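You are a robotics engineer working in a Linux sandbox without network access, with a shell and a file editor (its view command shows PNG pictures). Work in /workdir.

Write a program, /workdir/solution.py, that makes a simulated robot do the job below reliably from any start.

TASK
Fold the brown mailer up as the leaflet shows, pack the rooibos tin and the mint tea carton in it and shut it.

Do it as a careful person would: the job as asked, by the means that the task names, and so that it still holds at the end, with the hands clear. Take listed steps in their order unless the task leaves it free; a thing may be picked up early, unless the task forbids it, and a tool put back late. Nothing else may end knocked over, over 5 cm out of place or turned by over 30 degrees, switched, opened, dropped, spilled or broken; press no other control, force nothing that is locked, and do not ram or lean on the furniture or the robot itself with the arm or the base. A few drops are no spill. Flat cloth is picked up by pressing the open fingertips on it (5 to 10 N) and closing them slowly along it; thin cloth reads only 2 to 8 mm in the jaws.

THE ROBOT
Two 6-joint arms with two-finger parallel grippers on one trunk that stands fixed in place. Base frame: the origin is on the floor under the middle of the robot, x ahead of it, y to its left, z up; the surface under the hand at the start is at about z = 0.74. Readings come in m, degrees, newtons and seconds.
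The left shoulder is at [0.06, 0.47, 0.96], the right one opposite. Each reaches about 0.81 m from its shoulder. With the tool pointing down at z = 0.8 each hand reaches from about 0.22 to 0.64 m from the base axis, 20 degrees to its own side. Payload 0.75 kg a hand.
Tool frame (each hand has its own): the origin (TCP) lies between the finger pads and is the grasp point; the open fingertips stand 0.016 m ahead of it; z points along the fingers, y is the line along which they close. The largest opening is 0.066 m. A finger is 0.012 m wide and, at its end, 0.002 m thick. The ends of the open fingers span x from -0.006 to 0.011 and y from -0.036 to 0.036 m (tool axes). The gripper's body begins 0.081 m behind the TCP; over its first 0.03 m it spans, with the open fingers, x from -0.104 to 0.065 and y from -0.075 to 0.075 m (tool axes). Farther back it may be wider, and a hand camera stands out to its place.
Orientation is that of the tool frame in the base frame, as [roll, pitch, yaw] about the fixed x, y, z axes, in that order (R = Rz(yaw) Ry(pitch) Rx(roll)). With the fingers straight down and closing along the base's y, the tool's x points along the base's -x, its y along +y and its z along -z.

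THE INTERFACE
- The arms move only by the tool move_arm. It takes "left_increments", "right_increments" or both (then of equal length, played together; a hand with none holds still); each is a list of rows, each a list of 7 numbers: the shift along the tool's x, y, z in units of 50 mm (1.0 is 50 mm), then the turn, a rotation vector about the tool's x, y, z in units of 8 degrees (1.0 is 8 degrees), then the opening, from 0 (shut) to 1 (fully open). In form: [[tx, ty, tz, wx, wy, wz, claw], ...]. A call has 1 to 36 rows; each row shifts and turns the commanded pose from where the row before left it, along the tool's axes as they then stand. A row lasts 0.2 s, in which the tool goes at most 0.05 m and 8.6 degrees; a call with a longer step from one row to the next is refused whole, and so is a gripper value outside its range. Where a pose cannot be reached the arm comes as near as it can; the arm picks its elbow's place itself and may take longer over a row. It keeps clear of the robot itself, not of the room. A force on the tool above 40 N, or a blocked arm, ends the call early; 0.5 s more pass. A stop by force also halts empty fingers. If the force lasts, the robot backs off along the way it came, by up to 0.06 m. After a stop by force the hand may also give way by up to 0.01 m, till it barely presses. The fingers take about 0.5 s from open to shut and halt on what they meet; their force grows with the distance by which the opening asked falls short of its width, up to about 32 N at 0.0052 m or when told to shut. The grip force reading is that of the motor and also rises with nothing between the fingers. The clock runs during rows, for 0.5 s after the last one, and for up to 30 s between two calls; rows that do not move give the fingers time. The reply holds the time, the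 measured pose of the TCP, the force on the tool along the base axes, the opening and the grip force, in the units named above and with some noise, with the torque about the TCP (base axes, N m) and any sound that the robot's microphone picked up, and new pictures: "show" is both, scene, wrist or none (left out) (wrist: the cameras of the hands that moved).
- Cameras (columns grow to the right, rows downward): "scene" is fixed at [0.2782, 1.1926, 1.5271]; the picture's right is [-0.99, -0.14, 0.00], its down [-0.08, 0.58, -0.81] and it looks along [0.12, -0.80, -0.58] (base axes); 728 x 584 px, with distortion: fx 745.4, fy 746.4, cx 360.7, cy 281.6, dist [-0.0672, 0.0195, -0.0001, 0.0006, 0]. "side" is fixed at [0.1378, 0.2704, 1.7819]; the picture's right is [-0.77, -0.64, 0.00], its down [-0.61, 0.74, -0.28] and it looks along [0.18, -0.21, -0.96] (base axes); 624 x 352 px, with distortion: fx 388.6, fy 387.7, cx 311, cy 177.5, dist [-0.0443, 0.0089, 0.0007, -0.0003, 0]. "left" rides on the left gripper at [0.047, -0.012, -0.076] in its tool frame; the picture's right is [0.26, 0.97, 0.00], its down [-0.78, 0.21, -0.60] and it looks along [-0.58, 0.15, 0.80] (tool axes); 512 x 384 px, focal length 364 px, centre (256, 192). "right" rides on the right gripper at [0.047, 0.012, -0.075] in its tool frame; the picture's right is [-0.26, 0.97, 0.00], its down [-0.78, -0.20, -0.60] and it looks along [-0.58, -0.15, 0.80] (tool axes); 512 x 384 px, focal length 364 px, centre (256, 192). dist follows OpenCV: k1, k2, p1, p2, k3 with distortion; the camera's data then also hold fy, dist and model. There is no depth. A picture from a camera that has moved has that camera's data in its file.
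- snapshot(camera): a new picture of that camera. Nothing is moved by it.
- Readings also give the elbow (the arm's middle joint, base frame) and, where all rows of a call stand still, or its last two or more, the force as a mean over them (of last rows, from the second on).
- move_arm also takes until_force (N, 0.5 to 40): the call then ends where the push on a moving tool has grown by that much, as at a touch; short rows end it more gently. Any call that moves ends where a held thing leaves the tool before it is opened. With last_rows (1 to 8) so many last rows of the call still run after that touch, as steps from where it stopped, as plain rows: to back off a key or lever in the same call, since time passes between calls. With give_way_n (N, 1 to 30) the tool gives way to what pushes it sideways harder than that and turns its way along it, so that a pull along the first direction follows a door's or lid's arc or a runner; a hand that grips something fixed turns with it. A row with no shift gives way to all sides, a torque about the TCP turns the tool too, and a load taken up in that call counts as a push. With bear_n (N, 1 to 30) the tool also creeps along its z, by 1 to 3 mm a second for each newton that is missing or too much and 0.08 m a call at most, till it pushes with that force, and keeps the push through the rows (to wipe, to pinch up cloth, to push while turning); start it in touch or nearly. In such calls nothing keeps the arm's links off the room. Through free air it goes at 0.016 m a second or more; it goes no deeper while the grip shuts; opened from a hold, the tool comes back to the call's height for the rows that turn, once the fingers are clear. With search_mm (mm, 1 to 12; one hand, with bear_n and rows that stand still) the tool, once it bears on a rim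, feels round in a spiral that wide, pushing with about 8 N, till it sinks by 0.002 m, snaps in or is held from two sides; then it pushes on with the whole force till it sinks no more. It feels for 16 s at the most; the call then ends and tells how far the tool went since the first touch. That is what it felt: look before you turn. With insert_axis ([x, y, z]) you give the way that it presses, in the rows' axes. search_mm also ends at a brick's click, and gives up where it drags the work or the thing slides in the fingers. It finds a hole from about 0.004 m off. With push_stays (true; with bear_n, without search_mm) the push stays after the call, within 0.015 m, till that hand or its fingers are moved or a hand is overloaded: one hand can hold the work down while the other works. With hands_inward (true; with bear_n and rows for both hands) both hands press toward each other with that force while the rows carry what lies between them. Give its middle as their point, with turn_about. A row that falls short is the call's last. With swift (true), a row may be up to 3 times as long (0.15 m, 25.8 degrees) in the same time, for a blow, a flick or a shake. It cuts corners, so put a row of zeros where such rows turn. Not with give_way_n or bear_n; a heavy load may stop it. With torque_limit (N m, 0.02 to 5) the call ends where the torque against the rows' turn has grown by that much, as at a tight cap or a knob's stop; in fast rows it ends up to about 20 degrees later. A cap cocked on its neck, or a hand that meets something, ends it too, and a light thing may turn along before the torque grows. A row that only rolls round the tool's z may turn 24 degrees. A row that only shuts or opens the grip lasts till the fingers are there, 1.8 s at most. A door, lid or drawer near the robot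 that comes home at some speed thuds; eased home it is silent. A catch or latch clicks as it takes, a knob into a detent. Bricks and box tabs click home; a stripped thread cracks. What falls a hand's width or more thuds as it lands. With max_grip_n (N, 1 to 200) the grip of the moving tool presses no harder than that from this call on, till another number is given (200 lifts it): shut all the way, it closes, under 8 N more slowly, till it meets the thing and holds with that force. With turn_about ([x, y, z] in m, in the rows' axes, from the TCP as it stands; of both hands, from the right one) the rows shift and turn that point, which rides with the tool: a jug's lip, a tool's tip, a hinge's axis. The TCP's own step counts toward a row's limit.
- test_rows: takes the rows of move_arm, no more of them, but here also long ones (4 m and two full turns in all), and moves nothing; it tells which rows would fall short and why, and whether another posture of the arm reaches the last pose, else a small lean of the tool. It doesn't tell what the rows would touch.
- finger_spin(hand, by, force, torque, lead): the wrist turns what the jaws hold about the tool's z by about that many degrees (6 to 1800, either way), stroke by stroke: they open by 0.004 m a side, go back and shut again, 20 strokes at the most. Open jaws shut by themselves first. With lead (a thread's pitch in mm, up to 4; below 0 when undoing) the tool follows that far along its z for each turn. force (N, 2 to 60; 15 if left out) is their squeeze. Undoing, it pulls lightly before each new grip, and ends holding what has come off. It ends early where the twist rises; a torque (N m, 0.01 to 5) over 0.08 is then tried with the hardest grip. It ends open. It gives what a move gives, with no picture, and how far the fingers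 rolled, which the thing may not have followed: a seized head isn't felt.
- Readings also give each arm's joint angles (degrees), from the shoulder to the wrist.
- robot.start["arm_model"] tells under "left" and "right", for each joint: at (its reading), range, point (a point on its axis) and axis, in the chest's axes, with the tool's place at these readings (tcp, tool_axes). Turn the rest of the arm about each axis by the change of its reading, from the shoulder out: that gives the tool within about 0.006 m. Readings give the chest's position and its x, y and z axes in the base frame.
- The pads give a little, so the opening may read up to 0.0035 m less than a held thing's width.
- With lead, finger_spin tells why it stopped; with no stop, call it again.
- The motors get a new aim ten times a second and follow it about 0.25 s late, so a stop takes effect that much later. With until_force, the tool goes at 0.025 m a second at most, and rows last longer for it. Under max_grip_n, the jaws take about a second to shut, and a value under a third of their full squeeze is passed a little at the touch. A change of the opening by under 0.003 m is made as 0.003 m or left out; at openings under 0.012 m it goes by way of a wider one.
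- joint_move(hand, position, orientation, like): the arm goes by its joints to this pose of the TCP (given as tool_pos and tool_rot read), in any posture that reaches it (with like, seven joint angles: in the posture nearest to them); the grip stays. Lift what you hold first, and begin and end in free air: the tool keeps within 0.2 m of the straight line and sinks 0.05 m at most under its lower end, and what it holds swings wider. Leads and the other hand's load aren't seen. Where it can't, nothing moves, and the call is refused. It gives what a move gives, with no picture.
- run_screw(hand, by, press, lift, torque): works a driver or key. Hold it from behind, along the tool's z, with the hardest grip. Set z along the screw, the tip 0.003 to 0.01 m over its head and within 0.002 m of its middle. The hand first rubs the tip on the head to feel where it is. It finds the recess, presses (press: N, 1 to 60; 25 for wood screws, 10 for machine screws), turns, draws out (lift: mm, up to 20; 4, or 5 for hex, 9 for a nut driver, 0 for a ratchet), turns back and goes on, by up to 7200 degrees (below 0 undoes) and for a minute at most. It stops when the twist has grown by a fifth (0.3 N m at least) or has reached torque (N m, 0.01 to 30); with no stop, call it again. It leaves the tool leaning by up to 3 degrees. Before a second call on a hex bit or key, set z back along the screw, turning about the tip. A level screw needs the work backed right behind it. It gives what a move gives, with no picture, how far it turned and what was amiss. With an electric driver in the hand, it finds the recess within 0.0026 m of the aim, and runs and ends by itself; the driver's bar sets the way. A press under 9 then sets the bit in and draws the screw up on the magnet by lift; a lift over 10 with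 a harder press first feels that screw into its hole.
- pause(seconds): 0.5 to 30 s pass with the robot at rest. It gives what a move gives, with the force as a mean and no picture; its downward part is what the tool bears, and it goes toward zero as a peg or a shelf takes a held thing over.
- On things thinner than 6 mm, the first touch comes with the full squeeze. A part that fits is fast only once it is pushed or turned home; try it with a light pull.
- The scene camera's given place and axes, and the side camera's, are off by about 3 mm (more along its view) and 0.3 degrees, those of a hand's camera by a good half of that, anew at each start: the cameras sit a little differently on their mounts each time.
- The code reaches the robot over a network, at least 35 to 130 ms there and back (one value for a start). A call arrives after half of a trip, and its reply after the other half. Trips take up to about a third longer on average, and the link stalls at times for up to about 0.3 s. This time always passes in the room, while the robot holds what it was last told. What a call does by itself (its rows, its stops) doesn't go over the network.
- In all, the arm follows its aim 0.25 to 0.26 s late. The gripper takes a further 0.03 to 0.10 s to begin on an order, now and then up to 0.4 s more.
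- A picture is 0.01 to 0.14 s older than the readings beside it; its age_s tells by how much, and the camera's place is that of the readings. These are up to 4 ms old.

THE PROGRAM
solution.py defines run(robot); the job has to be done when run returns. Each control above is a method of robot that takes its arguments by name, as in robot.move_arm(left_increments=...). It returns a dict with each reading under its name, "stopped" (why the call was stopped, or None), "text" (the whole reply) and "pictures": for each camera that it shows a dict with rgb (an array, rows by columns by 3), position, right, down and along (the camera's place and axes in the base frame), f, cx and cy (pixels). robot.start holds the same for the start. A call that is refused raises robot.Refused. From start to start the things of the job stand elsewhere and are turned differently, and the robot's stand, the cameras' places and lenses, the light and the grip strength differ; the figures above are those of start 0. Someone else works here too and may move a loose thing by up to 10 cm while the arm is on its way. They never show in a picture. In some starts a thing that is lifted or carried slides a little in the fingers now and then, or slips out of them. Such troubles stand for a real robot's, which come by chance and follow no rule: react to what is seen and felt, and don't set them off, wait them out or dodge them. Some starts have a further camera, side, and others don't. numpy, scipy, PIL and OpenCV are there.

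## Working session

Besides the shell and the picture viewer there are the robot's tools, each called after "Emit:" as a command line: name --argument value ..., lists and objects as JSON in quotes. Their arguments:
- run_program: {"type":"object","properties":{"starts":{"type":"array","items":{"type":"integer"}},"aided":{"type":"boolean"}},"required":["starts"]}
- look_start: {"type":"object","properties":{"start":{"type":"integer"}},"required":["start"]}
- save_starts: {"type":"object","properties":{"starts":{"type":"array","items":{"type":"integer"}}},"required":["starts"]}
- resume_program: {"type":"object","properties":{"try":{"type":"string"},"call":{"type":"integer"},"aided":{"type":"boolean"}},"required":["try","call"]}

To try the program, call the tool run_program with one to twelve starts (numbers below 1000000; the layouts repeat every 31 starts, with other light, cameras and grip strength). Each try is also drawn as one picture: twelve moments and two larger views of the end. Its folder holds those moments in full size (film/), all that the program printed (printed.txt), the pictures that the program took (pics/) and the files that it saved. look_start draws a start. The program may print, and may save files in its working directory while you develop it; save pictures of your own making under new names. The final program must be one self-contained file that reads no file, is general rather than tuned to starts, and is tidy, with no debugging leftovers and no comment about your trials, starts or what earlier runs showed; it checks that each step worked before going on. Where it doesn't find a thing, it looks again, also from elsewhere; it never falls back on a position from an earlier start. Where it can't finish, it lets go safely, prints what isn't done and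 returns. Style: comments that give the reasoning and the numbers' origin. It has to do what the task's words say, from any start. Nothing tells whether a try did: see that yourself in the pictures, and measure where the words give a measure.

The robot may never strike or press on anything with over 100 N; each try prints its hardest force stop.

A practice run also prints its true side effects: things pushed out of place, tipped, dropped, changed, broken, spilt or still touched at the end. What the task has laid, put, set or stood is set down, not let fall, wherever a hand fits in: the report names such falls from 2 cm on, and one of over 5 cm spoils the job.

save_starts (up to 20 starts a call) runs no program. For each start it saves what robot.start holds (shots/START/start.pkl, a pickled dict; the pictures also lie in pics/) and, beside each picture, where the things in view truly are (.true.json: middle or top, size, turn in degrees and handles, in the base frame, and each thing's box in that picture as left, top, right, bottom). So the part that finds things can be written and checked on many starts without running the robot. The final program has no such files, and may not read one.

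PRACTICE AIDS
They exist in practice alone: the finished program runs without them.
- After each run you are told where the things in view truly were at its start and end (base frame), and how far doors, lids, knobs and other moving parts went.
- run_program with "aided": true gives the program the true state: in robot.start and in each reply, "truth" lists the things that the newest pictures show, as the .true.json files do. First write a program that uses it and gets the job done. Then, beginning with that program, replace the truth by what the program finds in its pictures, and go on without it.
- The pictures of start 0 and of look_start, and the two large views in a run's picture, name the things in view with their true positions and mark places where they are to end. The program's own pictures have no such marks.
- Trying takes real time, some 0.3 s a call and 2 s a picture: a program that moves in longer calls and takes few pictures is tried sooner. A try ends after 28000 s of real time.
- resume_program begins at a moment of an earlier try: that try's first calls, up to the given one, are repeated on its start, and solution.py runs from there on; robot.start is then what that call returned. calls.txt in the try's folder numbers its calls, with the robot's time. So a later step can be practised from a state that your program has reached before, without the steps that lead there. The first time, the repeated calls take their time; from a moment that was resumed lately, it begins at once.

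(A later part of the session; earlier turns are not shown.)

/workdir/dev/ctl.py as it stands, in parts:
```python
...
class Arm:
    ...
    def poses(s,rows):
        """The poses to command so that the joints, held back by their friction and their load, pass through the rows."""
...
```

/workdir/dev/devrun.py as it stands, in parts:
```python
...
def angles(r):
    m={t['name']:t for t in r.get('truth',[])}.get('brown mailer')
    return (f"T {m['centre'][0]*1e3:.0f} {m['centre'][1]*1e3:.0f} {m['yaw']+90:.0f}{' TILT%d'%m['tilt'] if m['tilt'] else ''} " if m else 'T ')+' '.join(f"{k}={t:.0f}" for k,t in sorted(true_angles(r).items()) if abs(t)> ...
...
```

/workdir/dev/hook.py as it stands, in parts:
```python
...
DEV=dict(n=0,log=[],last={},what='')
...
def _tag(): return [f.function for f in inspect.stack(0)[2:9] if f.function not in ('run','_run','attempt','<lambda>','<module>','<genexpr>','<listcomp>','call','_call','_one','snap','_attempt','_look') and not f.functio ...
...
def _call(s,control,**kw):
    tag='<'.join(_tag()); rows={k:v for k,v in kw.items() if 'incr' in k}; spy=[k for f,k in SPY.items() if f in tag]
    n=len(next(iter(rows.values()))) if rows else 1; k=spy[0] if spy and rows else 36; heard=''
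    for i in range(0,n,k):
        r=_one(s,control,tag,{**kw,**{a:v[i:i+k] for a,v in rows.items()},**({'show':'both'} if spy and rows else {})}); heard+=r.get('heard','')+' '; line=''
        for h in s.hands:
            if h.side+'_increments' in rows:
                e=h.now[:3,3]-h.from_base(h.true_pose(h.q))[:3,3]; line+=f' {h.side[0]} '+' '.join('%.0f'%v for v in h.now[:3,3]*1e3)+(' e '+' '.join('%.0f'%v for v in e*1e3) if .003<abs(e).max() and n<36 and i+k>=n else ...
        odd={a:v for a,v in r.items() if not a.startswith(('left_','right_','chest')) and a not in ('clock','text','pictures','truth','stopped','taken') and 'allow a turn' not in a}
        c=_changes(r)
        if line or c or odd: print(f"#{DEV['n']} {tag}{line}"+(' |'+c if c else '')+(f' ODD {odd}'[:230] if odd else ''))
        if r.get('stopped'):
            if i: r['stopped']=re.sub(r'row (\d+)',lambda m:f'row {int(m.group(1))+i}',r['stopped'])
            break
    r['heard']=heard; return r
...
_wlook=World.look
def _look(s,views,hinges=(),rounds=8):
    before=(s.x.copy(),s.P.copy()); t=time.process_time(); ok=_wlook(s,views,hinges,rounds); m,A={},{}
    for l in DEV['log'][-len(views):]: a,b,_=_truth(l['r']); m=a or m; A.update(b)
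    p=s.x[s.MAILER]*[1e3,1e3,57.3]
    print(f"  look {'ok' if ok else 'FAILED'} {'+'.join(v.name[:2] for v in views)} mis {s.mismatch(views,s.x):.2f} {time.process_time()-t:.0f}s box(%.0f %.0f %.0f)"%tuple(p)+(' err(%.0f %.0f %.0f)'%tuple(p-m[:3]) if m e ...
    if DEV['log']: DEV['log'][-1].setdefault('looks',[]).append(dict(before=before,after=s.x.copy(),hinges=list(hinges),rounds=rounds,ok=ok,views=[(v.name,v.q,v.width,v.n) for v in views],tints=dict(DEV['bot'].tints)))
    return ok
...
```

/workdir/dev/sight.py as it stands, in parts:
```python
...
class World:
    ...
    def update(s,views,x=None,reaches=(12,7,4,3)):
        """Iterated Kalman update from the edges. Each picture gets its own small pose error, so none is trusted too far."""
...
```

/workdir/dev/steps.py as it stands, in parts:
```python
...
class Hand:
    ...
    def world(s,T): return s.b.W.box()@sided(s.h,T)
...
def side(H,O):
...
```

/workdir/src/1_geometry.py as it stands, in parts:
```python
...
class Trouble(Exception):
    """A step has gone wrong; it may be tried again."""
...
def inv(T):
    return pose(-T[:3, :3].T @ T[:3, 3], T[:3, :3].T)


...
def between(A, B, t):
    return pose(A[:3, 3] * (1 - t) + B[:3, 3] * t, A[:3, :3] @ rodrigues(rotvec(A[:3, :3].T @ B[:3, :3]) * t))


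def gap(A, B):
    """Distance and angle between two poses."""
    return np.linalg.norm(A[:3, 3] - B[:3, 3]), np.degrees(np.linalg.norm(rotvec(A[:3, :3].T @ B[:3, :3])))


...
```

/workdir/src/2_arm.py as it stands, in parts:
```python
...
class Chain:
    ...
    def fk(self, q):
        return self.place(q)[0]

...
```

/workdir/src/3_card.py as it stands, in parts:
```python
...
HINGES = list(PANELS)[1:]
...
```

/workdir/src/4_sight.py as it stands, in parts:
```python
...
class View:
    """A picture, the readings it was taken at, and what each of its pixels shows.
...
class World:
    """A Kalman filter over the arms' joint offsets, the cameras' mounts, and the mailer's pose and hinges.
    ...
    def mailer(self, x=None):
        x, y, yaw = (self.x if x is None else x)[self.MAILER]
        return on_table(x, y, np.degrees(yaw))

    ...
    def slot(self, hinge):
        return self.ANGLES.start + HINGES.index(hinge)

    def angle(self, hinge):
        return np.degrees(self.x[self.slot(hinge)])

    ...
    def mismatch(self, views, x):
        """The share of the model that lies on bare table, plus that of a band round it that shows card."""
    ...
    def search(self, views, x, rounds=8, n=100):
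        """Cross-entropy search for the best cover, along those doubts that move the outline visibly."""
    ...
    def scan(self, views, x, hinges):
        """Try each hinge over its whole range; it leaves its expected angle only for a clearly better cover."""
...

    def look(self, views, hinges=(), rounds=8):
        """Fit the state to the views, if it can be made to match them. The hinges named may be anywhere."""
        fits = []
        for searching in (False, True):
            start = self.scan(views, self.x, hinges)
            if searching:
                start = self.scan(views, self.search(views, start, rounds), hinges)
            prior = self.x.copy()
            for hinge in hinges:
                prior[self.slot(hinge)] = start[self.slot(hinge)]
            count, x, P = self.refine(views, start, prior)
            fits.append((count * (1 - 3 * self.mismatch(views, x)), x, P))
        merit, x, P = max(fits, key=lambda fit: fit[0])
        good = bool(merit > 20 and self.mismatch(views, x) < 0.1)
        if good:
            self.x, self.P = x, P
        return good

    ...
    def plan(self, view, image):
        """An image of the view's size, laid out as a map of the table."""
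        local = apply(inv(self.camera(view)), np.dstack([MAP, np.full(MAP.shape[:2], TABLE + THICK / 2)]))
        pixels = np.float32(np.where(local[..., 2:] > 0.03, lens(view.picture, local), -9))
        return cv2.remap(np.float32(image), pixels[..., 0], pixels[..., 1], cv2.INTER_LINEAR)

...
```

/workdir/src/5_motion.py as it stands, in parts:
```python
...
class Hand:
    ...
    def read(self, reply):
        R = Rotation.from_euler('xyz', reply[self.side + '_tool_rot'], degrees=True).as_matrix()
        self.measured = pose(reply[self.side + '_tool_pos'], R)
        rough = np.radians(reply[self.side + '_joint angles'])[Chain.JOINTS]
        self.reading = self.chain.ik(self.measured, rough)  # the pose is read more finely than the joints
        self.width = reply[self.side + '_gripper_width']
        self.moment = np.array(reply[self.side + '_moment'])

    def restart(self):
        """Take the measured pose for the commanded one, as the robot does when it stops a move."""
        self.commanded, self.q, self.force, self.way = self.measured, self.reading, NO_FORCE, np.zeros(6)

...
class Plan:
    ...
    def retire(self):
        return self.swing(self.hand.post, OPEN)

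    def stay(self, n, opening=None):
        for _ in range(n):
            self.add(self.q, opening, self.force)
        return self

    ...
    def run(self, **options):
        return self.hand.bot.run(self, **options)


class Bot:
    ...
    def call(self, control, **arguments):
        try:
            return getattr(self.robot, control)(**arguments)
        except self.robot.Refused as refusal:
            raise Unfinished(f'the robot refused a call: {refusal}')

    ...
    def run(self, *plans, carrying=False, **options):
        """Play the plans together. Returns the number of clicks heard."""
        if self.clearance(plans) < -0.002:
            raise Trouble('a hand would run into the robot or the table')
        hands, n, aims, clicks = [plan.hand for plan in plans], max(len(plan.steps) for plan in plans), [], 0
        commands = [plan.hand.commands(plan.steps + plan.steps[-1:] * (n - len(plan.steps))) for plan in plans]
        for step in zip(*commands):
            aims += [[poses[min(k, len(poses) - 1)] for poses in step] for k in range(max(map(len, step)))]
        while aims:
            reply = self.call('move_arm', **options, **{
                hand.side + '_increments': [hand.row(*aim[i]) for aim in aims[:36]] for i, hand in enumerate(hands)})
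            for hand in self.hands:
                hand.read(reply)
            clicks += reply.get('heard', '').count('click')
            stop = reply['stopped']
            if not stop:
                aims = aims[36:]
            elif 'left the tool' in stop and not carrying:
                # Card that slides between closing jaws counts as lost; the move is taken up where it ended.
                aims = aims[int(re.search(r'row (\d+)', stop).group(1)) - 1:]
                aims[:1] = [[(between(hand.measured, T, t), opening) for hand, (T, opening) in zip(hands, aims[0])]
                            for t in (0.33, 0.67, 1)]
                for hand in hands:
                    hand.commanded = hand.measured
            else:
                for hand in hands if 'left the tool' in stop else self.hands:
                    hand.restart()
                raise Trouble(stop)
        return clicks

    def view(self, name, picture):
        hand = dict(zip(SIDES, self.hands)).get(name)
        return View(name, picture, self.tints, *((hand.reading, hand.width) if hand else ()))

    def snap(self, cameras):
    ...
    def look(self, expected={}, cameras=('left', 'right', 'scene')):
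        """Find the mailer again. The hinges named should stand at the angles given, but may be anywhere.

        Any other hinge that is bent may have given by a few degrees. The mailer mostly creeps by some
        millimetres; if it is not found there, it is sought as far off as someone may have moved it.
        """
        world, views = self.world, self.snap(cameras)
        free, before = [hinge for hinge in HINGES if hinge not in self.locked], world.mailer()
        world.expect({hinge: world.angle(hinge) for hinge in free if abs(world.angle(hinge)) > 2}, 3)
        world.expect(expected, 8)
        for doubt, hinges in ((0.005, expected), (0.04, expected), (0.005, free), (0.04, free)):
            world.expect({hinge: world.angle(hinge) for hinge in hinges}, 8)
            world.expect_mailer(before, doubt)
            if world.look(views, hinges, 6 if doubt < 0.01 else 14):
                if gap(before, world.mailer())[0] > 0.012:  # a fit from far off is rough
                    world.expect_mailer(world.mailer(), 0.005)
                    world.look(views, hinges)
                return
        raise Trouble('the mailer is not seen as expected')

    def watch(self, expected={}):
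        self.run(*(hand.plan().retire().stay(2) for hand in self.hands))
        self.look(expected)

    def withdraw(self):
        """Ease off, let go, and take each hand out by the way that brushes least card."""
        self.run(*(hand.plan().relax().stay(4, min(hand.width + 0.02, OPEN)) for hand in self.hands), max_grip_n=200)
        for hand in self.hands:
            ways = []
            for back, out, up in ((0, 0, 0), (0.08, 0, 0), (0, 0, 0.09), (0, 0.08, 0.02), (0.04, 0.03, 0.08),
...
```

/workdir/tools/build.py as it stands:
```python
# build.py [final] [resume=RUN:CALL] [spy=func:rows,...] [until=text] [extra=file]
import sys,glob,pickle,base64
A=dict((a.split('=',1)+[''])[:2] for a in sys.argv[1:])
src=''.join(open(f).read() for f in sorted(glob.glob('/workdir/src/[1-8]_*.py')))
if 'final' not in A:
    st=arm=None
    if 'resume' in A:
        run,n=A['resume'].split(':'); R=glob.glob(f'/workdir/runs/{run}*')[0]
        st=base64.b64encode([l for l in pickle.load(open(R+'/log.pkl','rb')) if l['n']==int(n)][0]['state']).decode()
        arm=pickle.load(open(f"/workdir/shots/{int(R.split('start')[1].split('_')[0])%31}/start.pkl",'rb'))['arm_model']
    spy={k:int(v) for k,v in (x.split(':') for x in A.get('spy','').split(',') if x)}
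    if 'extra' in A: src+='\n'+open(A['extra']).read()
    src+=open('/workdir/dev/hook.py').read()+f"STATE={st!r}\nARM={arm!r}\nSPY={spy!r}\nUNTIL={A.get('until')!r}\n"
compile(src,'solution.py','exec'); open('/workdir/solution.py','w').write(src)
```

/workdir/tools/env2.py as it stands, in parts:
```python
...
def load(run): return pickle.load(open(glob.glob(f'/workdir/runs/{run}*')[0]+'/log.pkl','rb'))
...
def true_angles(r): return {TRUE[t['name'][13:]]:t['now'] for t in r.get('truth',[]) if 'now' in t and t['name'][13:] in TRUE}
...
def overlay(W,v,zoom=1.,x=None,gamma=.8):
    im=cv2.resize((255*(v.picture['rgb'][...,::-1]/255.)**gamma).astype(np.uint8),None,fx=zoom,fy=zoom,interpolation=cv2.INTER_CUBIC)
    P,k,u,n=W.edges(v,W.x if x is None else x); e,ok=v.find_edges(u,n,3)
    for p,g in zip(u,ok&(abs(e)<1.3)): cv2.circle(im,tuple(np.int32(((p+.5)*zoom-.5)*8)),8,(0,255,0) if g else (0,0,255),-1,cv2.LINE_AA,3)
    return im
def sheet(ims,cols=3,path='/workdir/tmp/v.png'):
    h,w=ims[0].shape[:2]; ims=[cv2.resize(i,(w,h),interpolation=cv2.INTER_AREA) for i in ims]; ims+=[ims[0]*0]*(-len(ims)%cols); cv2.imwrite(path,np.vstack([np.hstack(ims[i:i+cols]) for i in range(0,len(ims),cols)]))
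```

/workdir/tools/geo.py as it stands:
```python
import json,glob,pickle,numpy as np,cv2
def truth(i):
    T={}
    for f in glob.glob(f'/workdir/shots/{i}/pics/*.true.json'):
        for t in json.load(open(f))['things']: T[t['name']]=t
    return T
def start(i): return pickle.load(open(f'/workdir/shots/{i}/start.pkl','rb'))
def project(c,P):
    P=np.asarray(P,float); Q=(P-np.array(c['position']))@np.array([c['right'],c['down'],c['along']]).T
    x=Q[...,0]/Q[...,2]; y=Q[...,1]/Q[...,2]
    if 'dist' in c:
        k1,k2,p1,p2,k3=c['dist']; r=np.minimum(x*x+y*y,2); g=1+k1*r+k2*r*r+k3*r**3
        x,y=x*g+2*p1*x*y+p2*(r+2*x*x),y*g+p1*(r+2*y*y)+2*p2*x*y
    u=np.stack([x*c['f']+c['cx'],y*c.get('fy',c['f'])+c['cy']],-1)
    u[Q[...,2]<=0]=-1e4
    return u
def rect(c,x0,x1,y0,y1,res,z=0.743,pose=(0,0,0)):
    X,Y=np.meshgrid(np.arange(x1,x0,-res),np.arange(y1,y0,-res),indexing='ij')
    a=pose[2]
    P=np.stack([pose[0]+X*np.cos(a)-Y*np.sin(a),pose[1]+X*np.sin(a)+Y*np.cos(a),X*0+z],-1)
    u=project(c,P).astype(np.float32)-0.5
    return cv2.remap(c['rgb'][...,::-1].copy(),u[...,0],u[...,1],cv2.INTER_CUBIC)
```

```bash
cd /workdir; sed -i "s/('clock','text','pictures','truth','stopped','taken')/('clock','text','pictures','truth','stopped','taken','stops so far')/" dev/hook.py; python3 - <<'E'
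import pickle,numpy as np
L=pickle.load(open('/workdir/runs/077_start2/log.pkl','rb'))
for l in L:
    r=l['r']
    if 220<=l['n']<=226 or 134<=l['n']<=139: print(l['n'],r['left_tool_pos'],r['left_contact_force'],r['right_tool_pos'],r['right_contact_force'],r['stopped'])
E
grep -E "^#(2[7-9]|[3-9][0-9]|1[0-2][0-9]|13[0-6]) " runs/077_start2/out.txt | cut -c1-130
```

```text
134 [0.4503, 0.2439, 0.8617] [-5.3, 1.1, 1.3] [0.4709, -0.0501, 0.7594] [14.9, 15.8, 17.9] None
135 [0.3461, 0.0816, 0.7863] [-4.1, 8.2, 4.1] [0.4706, -0.0506, 0.7598] [10.6, 10.6, 19.7] None
136 [0.3531, 0.0825, 0.7864] [-3.7, 8.2, 3.6] [0.4706, -0.0506, 0.7598] [10.0, 10.9, 18.7] None
137 [0.4389, 0.0905, 0.7986] [-1.8, 2.0, 4.6] [0.4711, -0.0526, 0.7596] [3.1, 4.5, 2.4] stopped in row 20 (right hand): the force on the tool passed its limit at 40 N (the readings are from after the stop); the commanded pose is now the measured one
138 [0.4389, 0.0902, 0.7994] [0.4, 0.1, 1.2] [0.4713, -0.0527, 0.76] [-2.6, -3.6, -2.1] None
139 [0.45, 0.2423, 0.8632] [1.5, -1.2, -6.9] [0.4718, -0.0514, 0.7623] [-1.4, -2.5, -1.2] None
220 [0.3672, 0.047, 0.7613] [3.9, -0.9, 25.9] [0.3551, -0.1815, 0.8583] [7.5, 2.7, -9.6] None
221 [0.3671, 0.0471, 0.7613] [3.4, -2.3, 25.9] [0.3973, -0.0977, 0.8095] [-4.3, -8.0, 4.8] None
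222 [0.3667, 0.0473, 0.762] [-0.9, 0.4, 4.5] [0.398, -0.0823, 0.7942] [-1.4, -2.6, -0.2] stopped in row 13 (right hand): the held thing left the tool; the commanded pose is now the measured one
223 [0.3671, 0.0473, 0.7622] [1.1, -0.5, 1.1] [0.3981, -0.0877, 0.791] [-3.6, -7.8, 6.9] None
224 [0.3669, 0.047, 0.7623] [0.8, -0.5, 1.8] [0.3961, -0.089, 0.7911] [-5.0, -10.0, 6.1] None
225 [0.3669, 0.0469, 0.7623] [-0.1, 0.2, 1.7] [0.3963, -0.0894, 0.7909] [3.2, 8.8, 15.5] None
226 [0.3746, 0.1545, 0.9031] [7.6, -7.5, -1.8] [0.3962, -0.0908, 0.7907] [1.0, 2.8, 18.2] None
#27 locate<park l 238 318 108 w65.9
#29 locate<take l 193 296 109 w65.9
#31 take<move l 219 309 19 w65.9
#32 take<move l 221 307 21 w49.3
#33 carry<move l 248 351 53 w49.3 | rooi(363 394 32 0)
#34 carry<set_down l 247 351 21 w49.3 | rooi(361 394 0 0)
#35 set_down<move l 249 350 22 w56.9
#36 set_down<move l 249 350 51 w56.9
#37 park l 249 351 128 w56.9
#38 watch l 121 218 118 w65.9 r -122 217 119 w65.9
#42 locate<park r 19 330 111 w65.9
#44 locate<take r 46 291 110 w65.9
#46 take<move r 30 315 21 w65.9
#47 take<move r 30 315 20 w44.6
#48 carry<move r 27 345 55 w44.6 | mint(509 -322 35 180)
#49 carry<set_down r 26 346 20 w44.6 | mint(508 -323 0 180)
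#50 set_down<move r 28 347 22 w52.9
#51 set_down<move r 27 347 50 w52.9
#52 park r 27 346 131 w52.9
#53 watch l 123 217 119 w65.9 r -123 216 120 w65.9
#57 slide<back_wall l 85 122 88 w65.9 r -0 130 91 w65.9
#61 slide<back_wall l 84 121 21 w65.9 r -1 129 19 w65.9
#62 slide<back_wall l 138 94 49 w65.9 r -60 81 51 w65.9 | box(315 -11 4)
#63 watch<slide l -1 249 118 w65.9 r -1 249 120 w65.9
#67 slide<back_wall l 0 132 88 w65.9 r -0 130 89 w65.9
#71 slide<back_wall l -1 132 21 w65.9 r -1 132 20 w65.9
#72 slide<back_wall l 4 137 50 w65.9 r -15 122 52 w65.9 | box(310 -6 0)
#73 watch<slide l -1 249 120 w65.9 r -1 249 121 w65.9
#77 lift_wing<back_wall l 190 114 52 w65.9 r 171 36 71 w0.0
#78 lift_wing<back_wall r 167 37 18 w0.0
#79 pry<lift_wing l 189 108 21 w65.9
#80 pry<lift_wing l 189 120 63 w65.9 | Lwing=24
#81 lift_wing<back_wall l 147 162 113 w65.9 r 150 56 82 e -0 -0 4 w0.0
#82 watch<back_wall l 2 248 119 w65.9 r -4 248 121 w65.9
#86 back_wall r -13 0 18 w65.9
#87 lift_back<back_wall l 109 192 123 w65.9
#88 lift_back<back_wall l 108 94 73 w31.0 | back=41 lid=4
#89 lift_back<back_wall l 62 95 88 e -4 -0 -1 w2.2 | Lwing=4 back=87 lid=-3
#90 back_wall l 60 95 88 w2.2
#91 back_wall r -1 249 121 w65.9
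#92 back_wall l -14 96 53 w4.3 | box(308 -6 -3) Lwing=-19 Lbear=-23 lid=4 back=146
#93 back_wall l -15 97 51 w4.3 | Lbear=-28
#94 back_wall l -1 97 64 w2.5 | Lwing=-8 Lbear=-14 lid=-6 back=138
#95 back_wall l 53 166 122 e -4 -1 -1 w40.3 | box(310 -11 -2) Lwing=2 Rbear=-14 lid=-1
#96 watch l -3 250 118 w65.9 r 0 248 121 w65.9
#100 slide<lift_front l -1 200 87 w65.9 r -2 199 90 w65.9
#104 slide<lift_front l -1 199 20 w65.9 r -4 199 19 e -4 -0 -0 w65.9
#105 slide<lift_front l 133 209 49 w65.9 r 141 186 51 w65.9 | box(424 -10 -3)
#106 watch<slide l -2 249 118 w65.9 r -3 249 122 w65.9
#110 slide<lift_front l -0 199 88 w65.9 r -1 197 90 w65.9
#114 slide<lift_front l -2 198 20 w65.9 r -4 199 19 e -4 -1 -0 w65.9
#115 slide<lift_front l 16 204 48 w65.9 r 31 191 50 w65.9 | box(443 -7 -2)
#116 watch<slide l -1 250 118 w65.9 r -3 247 121 e -3 -3 1 w65.9
#120 lift_front l -123 72 41 w65.9
#121 grasp_lid<lift_front r 63 93 92 w40.0 | back=81
#122 grasp_lid<lift_front r 68 94 91 w2.2
#123 lift_front r 95 93 84 e -1 -2 4 w2.2 | box(446 -6 -2) TILT9 Rbear=-12 back=74
#124 lift_front l -98 71 40 w65.9
#125 lift_front r 8 236 118 w65.9 | box(446 -7 -2) TILT3 back=81
#126 lift_front r 4 249 122 w65.9
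#127 lift_front r -13 41 18 w65.9 | box(446 -8 -2) front=9
#128 push_front<lift_front l -103 112 146 w65.9 | front=36
#129 push_front<lift_front r 3 248 122 w65.9
#130 watch l -5 249 117 w65.9 r 4 248 122 w65.9
#134 front_wall r 24 41 18 e -3 -1 0 w65.9
#135 front_wall l -103 74 52 w65.9
#136 front_wall l -96 75 52 w65.9
```

```bash
cd /workdir; cat tools/env2.py; ls runs/077_start2/pics | sed -n '8,14p'
```

```text
import sys,glob,pickle,time; sys.path.insert(0,'/workdir/tools')
for f in sorted(glob.glob('/workdir/src/[1-8]_*.py')): exec(compile(open(f).read(),f,'exec'))
from geo import truth,start
np.set_printoptions(precision=3,suppress=True,linewidth=200)
def load(run): return pickle.load(open(glob.glob(f'/workdir/runs/{run}*')[0]+'/log.pkl','rb'))
def mkviews(W,r,tints,names=None):
    return [View(n,p,tints,*((W.chain[n].ik(read_pose(r,n),np.radians(r[n+'_joint angles'])[Chain.JOINTS]),r[n+'_gripper_width']) if n in SIDES else ())) for n,p in r['pictures'].items() if names is None or n in names]
TRUE={'front wall':'front','back wall':'back','lid':'lid','lid flap':'tuck','tuck flap':'tuck'}
for _s in SIDES: TRUE.update({f'{_s} front ear':_s+' front ear',f'{_s} back ear':_s+' back ear',f'{_s} lid wing':_s+' wing',f'{_s} outer wall':_s+' outer',f'{_s} wall top':_s+' top',f'{_s} inner wall':_s+' inner'})
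def true_angles(r): return {TRUE[t['name'][13:]]:t['now'] for t in r.get('truth',[]) if 'now' in t and t['name'][13:] in TRUE}
def true_pose(r):
    m={t['name']:t for t in r.get('truth',[])}.get('brown mailer')
    return None if m is None else np.array([*m['centre'][:2],np.radians(m['yaw']+90)])
def overlay(W,v,zoom=1.,x=None,gamma=.8):
    im=cv2.resize((255*(v.picture['rgb'][...,::-1]/255.)**gamma).astype(np.uint8),None,fx=zoom,fy=zoom,interpolation=cv2.INTER_CUBIC)
    P,k,u,n=W.edges(v,W.x if x is None else x); e,ok=v.find_edges(u,n,3)
    for p,g in zip(u,ok&(abs(e)<1.3)): cv2.circle(im,tuple(np.int32(((p+.5)*zoom-.5)*8)),8,(0,255,0) if g else (0,0,255),-1,cv2.LINE_AA,3)
    return im
def sheet(ims,cols=3,path='/workdir/tmp/v.png'):
    h,w=ims[0].shape[:2]; ims=[cv2.resize(i,(w,h),interpolation=cv2.INTER_AREA) for i in ims]; ims+=[ims[0]*0]*(-len(ims)%cols); cv2.imwrite(path,np.vstack([np.hstack(ims[i:i+cols]) for i in range(0,len(ims),cols)]))
000_side.png
002_scene.json
002_scene.png
003_side.json
003_side.png
004_left.json
004_left.png
```

```bash
cd /workdir; cat >> tools/env2.py <<'E'
def rundir(run): return glob.glob(f'/workdir/runs/{run}*')[0]
def startno(run): return int(rundir(run).split('start')[1].split('_')[0])
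def pic(run,L,n,name):
    p=dict([l for l in L if l['n']==n][0]['r']['pictures'][name]); first=L[0]['n']-1
    f=glob.glob(rundir(run)+f'/pics/{n:03d}_{name}.png') or glob.glob(rundir(run)+f'/pics/{n-first:03d}_{name}.png')
    p['rgb']=cv2.imread(f[0])[...,::-1].copy(); return p
def getlook(run,n,k=0,L=None):
    """world (state before), views, look record"""
    L=L or load(run); l=[l for l in L if l['n']>=n and 'looks' in l][0]; lk=l['looks'][k]
    W=World(start(startno(run)%31)); W.x,W.P=lk['before'][0].copy(),lk['before'][1].copy()
    V=[View(name,pic(run,L,m,name),dict(lk['tints']),q,w) for name,q,w,m in lk['views']]
    A={}
    for e in L:
        if l['n']-len(V)<e['n']<=l['n']: A.update(true_angles(e['r']))
    lk['true']=A; lk['n']=l['n']; return W,V,lk
E
cat > tools/lk.py <<'E'
# lk.py RUN CALL [k] : overlay of the look's result
exec(open('/workdir/tools/env2.py').read())
W,V,lk=getlook(sys.argv[1],int(sys.argv[2]),int(sys.argv[3]) if len(sys.argv)>3 else 0)
print(lk['n'],lk['hinges'],{h:(round(W.angle(h)),round(np.degrees(lk['after'][W.slot(h)])),lk['true'].get(h)) for h in HINGES if abs(np.degrees(lk['after'][W.slot(h)])-lk['true'].get(h,999))>4 and (h in lk['true'] or h in lk['hinges'])})
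sheet([overlay(W,v,1.25,lk['after']) for v in V],2)
E
python3 tools/lk.py 077 241
```

```text
Traceback (most recent call last):
  File "/workdir/tools/lk.py", line 3, in <module>
    W,V,lk=getlook(sys.argv[1],int(sys.argv[2]),int(sys.argv[3]) if len(sys.argv)>3 else 0)
           ~~~~~~~^^^^^^^^^^^^^^^^^^^^^^^^^^^^^^^^^^^^^^^^^^^^^^^^^^^^^^^^^^^^^^^^^^^^^^^^^
  File "<string>", line 31, in getlook
  File "<string>", line 26, in pic
IndexError: list index out of range
```

View /workdir/tmp/v.png

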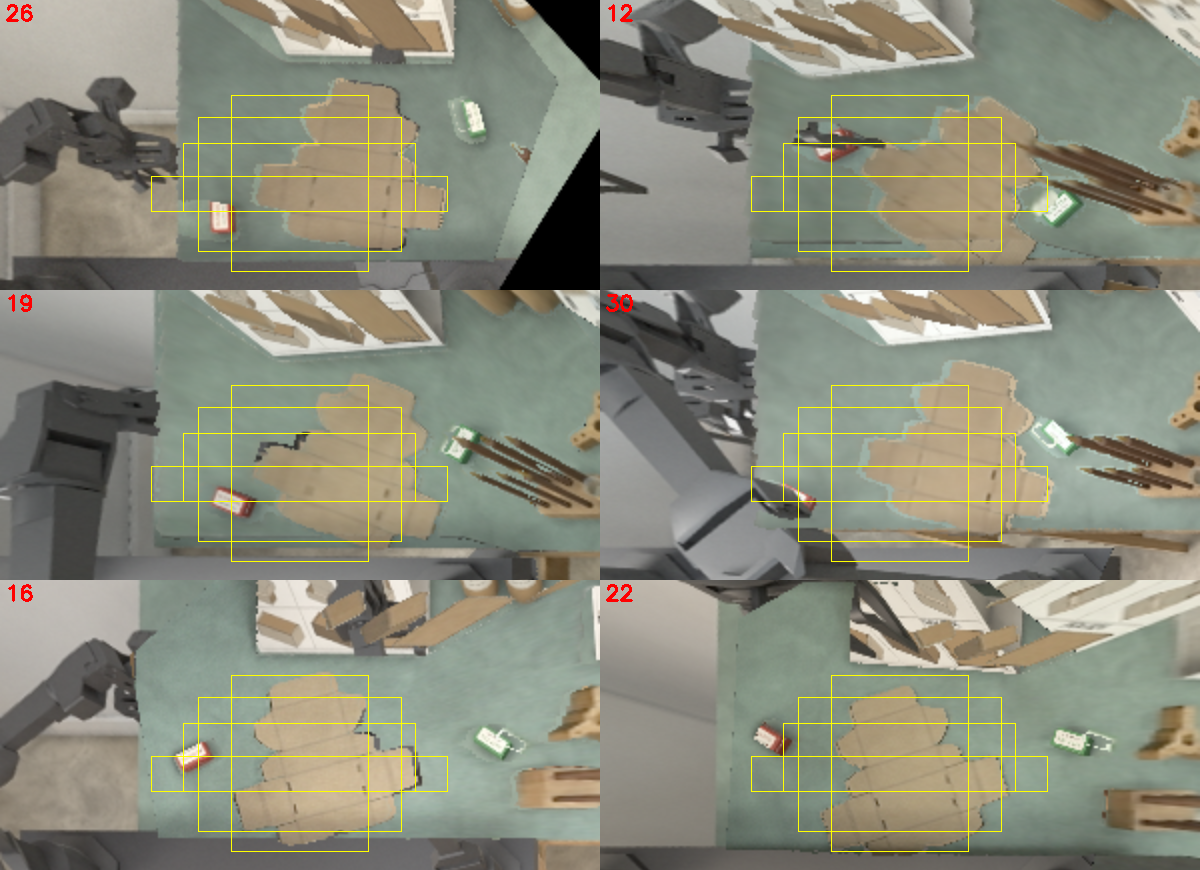

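```bash
cd /workdir; ls runs/077_start2/pics | grep png | tr '\n' ' ' | sed 's/.png//g' | cut -c1-900; du -sh runs/077_start2; df -h /workdir | tail -1
```

```text
000_left 000_right 000_scene 000_side 002_scene 003_side 004_left 005_right 007_left 008_right 011_left 012_right 014_left 015_right 018_left 019_right 021_scene 022_side 023_left 024_right 027_left 028_right 029_scene 031_left 034_left 045_left 046_right 047_scene 049_right 052_right 063_left 064_right 065_scene 067_left 068_right 069_scene 074_left 075_right 076_scene 078_left 079_right 080_scene 085_left 086_right 087_scene 097_left 098_right 099_scene 116_left 117_right 118_scene 120_left 121_right 122_scene 126_left 127_right 128_scene 130_left 131_right 132_scene 136_left 137_right 138_scene 153_left 154_right 155_scene 166_left 167_right 168_scene 170_left 171_right 172_scene 176_left 177_right 178_scene 180_left 181_right 182_scene 186_left 187_right 188_scene 201_left 202_right 203_scene 216_left 217_right 218_scene 220_left 221_right 222_scene 226_left 227_right 228_scene 230_l
46M	runs/077_start2
/dev/vda        252G  5.3G   76G   7% /
```

```bash
cd /workdir; sed -n '6,20p' runs/077_start2/calls.txt | tr '\n' ';'; wc -l runs/077_start2/calls.txt; python3 - <<'E'
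import pickle
L=pickle.load(open('/workdir/runs/077_start2/log.pkl','rb'))
print([(l['n'],l['control'][:2],l['r'].get('clock')) for l in L[5:20]],len(L))
print([l['n'] for l in L if l['control']=='snapshot'][:45])
E
```

```text
6 8.5 s move_arm;7 8.6 s snapshot;8 8.7 s snapshot;9 12.0 s move_arm;10 12.1 s snapshot;11 12.2 s snapshot;12 15.7 s move_arm;13 15.8 s snapshot;14 15.9 s snapshot;15 20.0 s move_arm;16 20.1 s snapshot;17 20.1 s snapshot;18 24.1 s move_arm;19 24.2 s snapshot;20 24.3 s snapshot;316 runs/077_start2/calls.txt
[(6, 'mo', 8.5), (7, 'sn', None), (8, 'sn', None), (9, 'mo', 12.0), (10, 'sn', None), (11, 'sn', None), (12, 'mo', 15.7), (13, 'sn', None), (14, 'sn', None), (15, 'mo', 20.0), (16, 'sn', None), (17, 'sn', None), (18, 'mo', 24.1), (19, 'sn', None), (20, 'sn', None)] 316
[2, 3, 4, 5, 7, 8, 10, 11, 13, 14, 16, 17, 19, 20, 21, 22, 24, 25, 26, 28, 30, 39, 40, 41, 43, 45, 54, 55, 56, 58, 59, 60, 64, 65, 66, 68, 69, 70, 74, 75, 76, 83, 84, 85, 97]
```

```bash
cd /workdir; python3 - <<'E'
p='tools/env2.py'; s=open(p).read()
a=s.index("def pic(run"); b=s.index("def getlook")
s=s[:a]+'''def picfile(run,L,n,name):
    F=sorted(glob.glob(rundir(run)+f'/pics/*_{name}.png'),key=lambda f:int(f.split('/')[-1].split('_')[0])); N=[l['n'] for l in L if name in l['r']['pictures']]
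    return F[N.index(n)-len(N)] if n else F[0]
def pic(run,L,n,name):
    p=dict([l for l in L if l['n']==n][0]['r']['pictures'][name]); p['rgb']=cv2.imread(picfile(run,L,n,name))[...,::-1].copy(); return p
'''+s[b:]
open(p,'w').write(s)
E
python3 tools/lk.py 077 241
```

```text
242 ['left inner', 'left top'] {'left inner': (14, 15, None), 'right top': (90, 90, 78.1), 'right inner': (90, 90, 101.1)}
```

View /workdir/tmp/v.png

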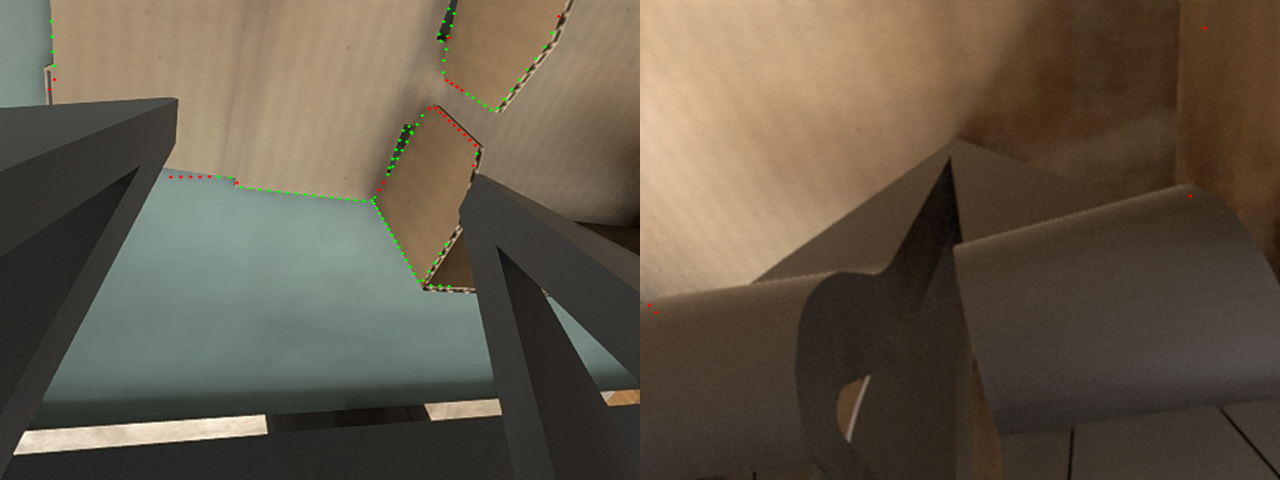

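```bash
cd /workdir; python3 - <<'E'
p='src/5_motion.py'; s=open(p).read()
a=s.index("        hands, n, aims, clicks = [plan.hand"); b=s.index("    def view(self")
s=s[:a]+'''        hands, n, aims, clicks = [plan.hand for plan in plans], max(len(plan.steps) for plan in plans), [], 0
        commands = [plan.hand.commands(plan.steps + plan.steps[-1:] * (n - len(plan.steps))) for plan in plans]
        for step in zip(*commands):
            aims += [{hand: poses[min(k, len(poses) - 1)] for hand, poses in zip(hands, step)}
                     for k in range(max(map(len, step)))]
        while aims:
            reply = self.call('move_arm', **options, **{
                hand.side + '_increments': [hand.row(*aim[hand]) for aim in aims[:36]] for hand in aims[0]})
            for hand in self.hands:
                hand.read(reply)
            clicks += reply.get('heard', '').count('click')
            stop = reply['stopped']
            if not stop:
                aims = aims[36:]
            elif 'left the tool' in stop and not carrying:
                # Card that slides between closing jaws counts as lost. The move is taken up where it
                # ended; a hand that was holding still has been eased off too, and has to press again.
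                row = int(re.search(r'row (\\d+)', stop).group(1))
                aims = [{**{hand: (hand.commanded, hand.opening) for hand in self.hands}, **aim} for aim in aims[row - 1:]]
                aims[:1] = [{hand: (between(hand.measured, T, t), opening) for hand, (T, opening) in aims[0].items()}
                            for t in (0.33, 0.67, 1)]
                for hand in self.hands:
                    hand.commanded = hand.measured
            else:
                for hand in self.hands:
                    hand.restart()
                raise Trouble(stop)
        return clicks

'''+s[b:]
s=s.replace('''        self.run(*(hand.plan().retire().stay(2) for hand in self.hands))
        self.look(expected)
''','''        self.run(*(hand.plan().retire().stay(2) for hand in self.hands))
        for hand in self.hands:
            # In free air a hand comes to rest within 5 mm of its aim, unless its commands have lost count.
            aim = hand.chain.fk(hand.q)
            if gap(hand.measured, aim)[0] > 0.008:
                hand.commanded, hand.q = hand.measured @ inv(aim) @ hand.commanded, hand.reading
        self.look(expected)
''')
s=s.replace('''        free, before = [hinge for hinge in HINGES if hinge not in self.locked], world.mailer()
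''','''        free, before, angles = [h for h in HINGES if h not in self.locked], world.mailer(), world.x[World.ANGLES].copy()
''').replace("if world.look(views, hinges, 6 if doubt < 0.01 else 14):","if world.look(views, hinges, 6 if doubt < 0.01 else 14, angles):")
open(p,'w').write(s)
p='src/4_sight.py'; s=open(p).read()
a=s.index("    def look(self, views, hinges=(), rounds=8):"); b=s.index("            prior = self.x.copy()")
s=s[:a]+'''    def look(self, views, hinges=(), rounds=8, former=None):
        """Fit the state to the views, if it can be made to match them.

        The hinges named may be anywhere; in particular, they may have stayed at their former angles.
        """
        starts, fits = [self.scan(views, self.x, hinges)], []
        starts.append(self.scan(views, self.search(views, starts[0], rounds), hinges))
        if hinges and former is not None:
            starts.append(np.r_[starts[1][:self.ANGLES.start], former])
        for start in starts:
'''+s[b:]
open(p,'w').write(s)
p='dev/hook.py'; s=open(p).read()
s=s.replace("def _look(s,views,hinges=(),rounds=8):","def _look(s,views,hinges=(),rounds=8,former=None):").replace("ok=_wlook(s,views,hinges,rounds)","ok=_wlook(s,views,hinges,rounds,former)").replace("rounds=rounds,ok=ok","rounds=rounds,former=former,ok=ok")
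s=s.replace("""        odd={a:v""","""            F=r.get(h.side+'_contact_force',[0])
            if np.linalg.norm(F)>(22 if spy else 29): line+=f' {h.side[0].upper()}F(%.0f %.0f %.0f)'%tuple(F)
        odd={a:v""")
s=s.replace("""    print(f"  look {'ok' if ok""","""    if ok and 'survey' in _tag() and s.mismatch(views,s.x)<.03 and len(DEV['log'])<21: pass
    else: print(f"  look {'ok' if ok""")
open(p,'w').write(s)
E
cat > tmp/t.py <<'E'
exec(open('/workdir/tools/env2.py').read())
L=load('077')
for n in (215,241,261,281):
    W,V,lk=getlook('077',n,0,L); former=W.x[W.ANGLES].copy()
    for h in lk['hinges']: former[HINGES.index(h)]=0
    W.look(V[:1] if n>220 else V[1:],lk['hinges'],6,former); print(n,[(h,round(W.angle(h)),lk['true'].get(h)) for h in lk['hinges']])
E
python3 tmp/t.py; python3 tools/build.py resume=077:133 spy=push_front:3 "until=left ears"
```

```text
215 [('right inner', 12, 16.1), ('right top', 3, -0.8)]
241 [('left inner', 1, None), ('left top', 0, -0.1)]
261 [('left inner', 1, None), ('left top', 0, -0.1)]
281 [('left inner', 1, None), ('left top', 0, -0.1)]
```

Emit:
resume_program --try "runs/077_start2" --call 133 --aided true

```text
start 2: the program ran to its end; ended at 378 s after 57 calls; force stops 0; side effects: none; picture: runs/078_start2/film.png
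truly, at the start (base frame, m): brown mailer middle [0.322, -0.033, 0.741], turned -61.0 degrees; rooibos tin middle [0.361, 0.34, 0.749], turned 55.0 degrees; brown mailer inside top [0.325, -0.031, 0.743], turned -61.0 degrees; mint tea carton middle [0.502, -0.291, 0.749], turned 86.0 degrees; brown mailer left back ear middle [0.339, 0.114, 0.741], turned to 0.0 degrees (shut 90.0, open 0.0); brown mailer right outer wall middle [0.385, -0.147, 0.741], turned to -0.0 degrees (shut 90.0, open 0.0); brown mailer right front ear middle [0.304, -0.18, 0.741], turned to -0.0 degrees (shut 90.0, open 0.0); brown mailer left wall top middle [0.241, 0.111, 0.741], turned to 0.0 degrees (shut 90.0, open 0.0); brown mailer left lid wing middle [0.421, 0.148, 0.741], turned to 0.0 degrees (shut 90.0, open 0.0); brown mailer left outer wall middle [0.258, 0.08, 0.741], turned to -0.0 degrees (shut 90.0, open 0.0); brown mailer left inner wall middle [0.225, 0.141, 0.741], turned to 0.0 degrees (shut 90.0, open 0.0); brown mailer right wall top middle [0.402, -0.177, 0.741], turned to 0.0 degrees (shut 90.0, open 0.0); brown mailer front wall middle [0.245, -0.076, 0.741], turned to 0.0 degrees (shut 90.0, open 0.0); brown mailer right inner wall middle [0.419, -0.207, 0.741], turned to 0.0 degrees (shut 90.0, open 0.0); brown mailer right back ear middle [0.456, -0.096, 0.741], turned to 0.0 degrees (shut 90.0, open 0.0); brown mailer back wall middle [0.399, 0.01, 0.741], turned to -0.0 degrees (shut 90.0, open 0.0)
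truly, at the end (base frame, m): brown mailer middle [0.447, -0.01, 0.741], turned -94.0 degrees; rooibos tin middle [0.361, 0.394, 0.749], turned 0.0 degrees; brown mailer inside top [0.451, -0.01, 0.743], turned -94.0 degrees; mint tea carton middle [0.509, -0.323, 0.749], turned 180.0 degrees; brown mailer left inner wall middle [0.459, 0.189, 0.742], turned to 0.0 degrees (shut 90.0, open 0.0); brown mailer right inner wall middle [0.434, -0.208, 0.742], turned to 0.0 degrees (shut 90.0, open 0.0); brown mailer left wall top middle [0.457, 0.155, 0.742], turned to -0.2 degrees (shut 90.0, open 0.0); brown mailer right wall top middle [0.436, -0.174, 0.742], turned to -0.1 degrees (shut 90.0, open 0.0); brown mailer right lid wing middle [0.514, -0.124, 0.858], turned to 0.0 degrees (shut 90.0, open 0.0); brown mailer right back ear middle [0.505, -0.133, 0.771], turned to -11.9 degrees (shut 90.0, open 0.0); brown mailer left lid wing middle [0.527, 0.096, 0.859], turned to 2.0 degrees (shut 90.0, open 0.0); brown mailer left front ear middle [0.386, 0.111, 0.772], turned to -30.7 degrees (shut 90.0, open 0.0); brown mailer right outer wall middle [0.438, -0.139, 0.742], turned to 0.6 degrees (shut 90.0, open 0.0); brown mailer left outer wall middle [0.455, 0.12, 0.742], turned to 0.5 degrees (shut 90.0, open 0.0); brown mailer left back ear middle [0.521, 0.105, 0.77], turned to -12.5 degrees (shut 90.0, open 0.0); brown mailer right front ear middle [0.371, -0.121, 0.772], turned to -30.7 degrees (shut 90.0, open 0.0)
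truly, parts that move: brown mailer left back ear turns from 90 (shut) to 0 (open) degrees: 0 at the start, -27.8 to 0.1 on the way, -12.5 at the end; brown mailer right outer wall turns from 90 (shut) to 0 (open) degrees: -0 at the start, -0.1 to 0.7 on the way, 0.6 at the end; brown mailer right front ear turns from 90 (shut) to 0 (open) degrees: -0 at the start, -56.5 to 0.2 on the way, -30.7 at the end; brown mailer left wall top turns from 90 (shut) to 0 (open) degrees: 0 at the start, -0.2 to 0.4 on the way, -0.2 at the end; brown mailer left lid wing turns from 90 (shut) to 0 (open) degrees: 0 at the start, -18.9 to 24.8 on the way, 2 at the end; brown mailer left outer wall turns from 90 (shut) to 0 (open) degrees: -0 at the start, -0 to 0.8 on the way, 0.5 at the end; brown mailer left inner wall turns from 90 (shut) to 0 (open) degrees: 0 at the start, 0 to 0.2 on the way, 0 at the end; brown mailer right wall top turns from 90 (shut) to 0 (open) degrees: 0 at the start, -0.1 to 0.4 on the way, -0.1 at the end
```

```bash
cd /workdir; cut -c1-150 runs/078_start2/out.txt | sed 's/push_front<front_wall//' | awk 'NR<16 || NR>36'
```

```text
== raise the front wall from #133 t=0
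#134 front_wall r 25 41 18 w65.9 | rooi(361 394 0 0) mint(509 -323 0 180) box(446 -8 -3) back=81 Rbear=-12 front=36 Lwing=2
#135 front_wall l -103 73 52 w65.9
#136 front_wall l -96 74 52 w65.9
#137  l -88 73 65 w65.9 RF(9 8 19) | front=38
#138  l -75 77 76 w65.9 RF(9 8 19) | front=60 Lbear=-12
#139  l -55 82 80 w65.9 | front=84
#140  l -35 88 78 w65.9 RF(8 8 19) | front=110
#141  l -18 88 67 w65.5 | front=136
#142  l -11 86 61 w64.8 LF(-14 14 22) | box(446 -10 -4) Lfear=-22 front=146 Rfear=-22
#143  l -10 86 60 w64.8 LF(-12 10 19) RF(8 7 20) | Lfear=-32 front=148 Rfear=-32
#144  l -9 87 59 w64.8 RF(6 4 21) | Lfear=-38 Rfear=-38
#145  l -9 87 59 w64.8 | Lfear=-41 Rfear=-41
#146  l -9 86 58 w64.8 RF(7 5 20) | Lfear=-43 front=151 Rfear=-43
#147  l -9 86 58 w64.8
#169  l -8 86 56 w65.2
#170  l -8 86 56 w65.2
#171  l -8 86 56 w65.2
#172  l -8 86 56 w65.2 RF(3 2 22)
#173  l -30 88 76 w65.9 RF(3 2 22) | Lfear=-31 front=114 Rfear=-31
#174  l -61 80 83 w65.9 | front=92
#175  l -77 107 142 w65.9
#176  l -77 121 162 w65.9
#177  r 25 42 18 w65.9
#178  r 26 40 70 w65.9
#179  r 26 79 105 w65.9
#180  r 27 138 119 w65.9
#181  r 23 165 113 w65.9
#182  r 17 191 110 w65.9
#183  r 11 214 110 w65.9
#184  r 9 232 116 w65.9
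#185  r 7 247 121 w65.9
#186  r 7 248 122 w65.9
#187 watch l -10 249 119 w65.9 r 9 248 121 w65.9
  look ok le+ri+sc mis 0.05 1s box(447 -5 -3) err(0 5 1) front=93 Lfear=-31/-31 Rfear=-10/-31
== stop before fold the left ears in at #190
done: the mailer is folded, packed and shut
real 07:11:59 86
```

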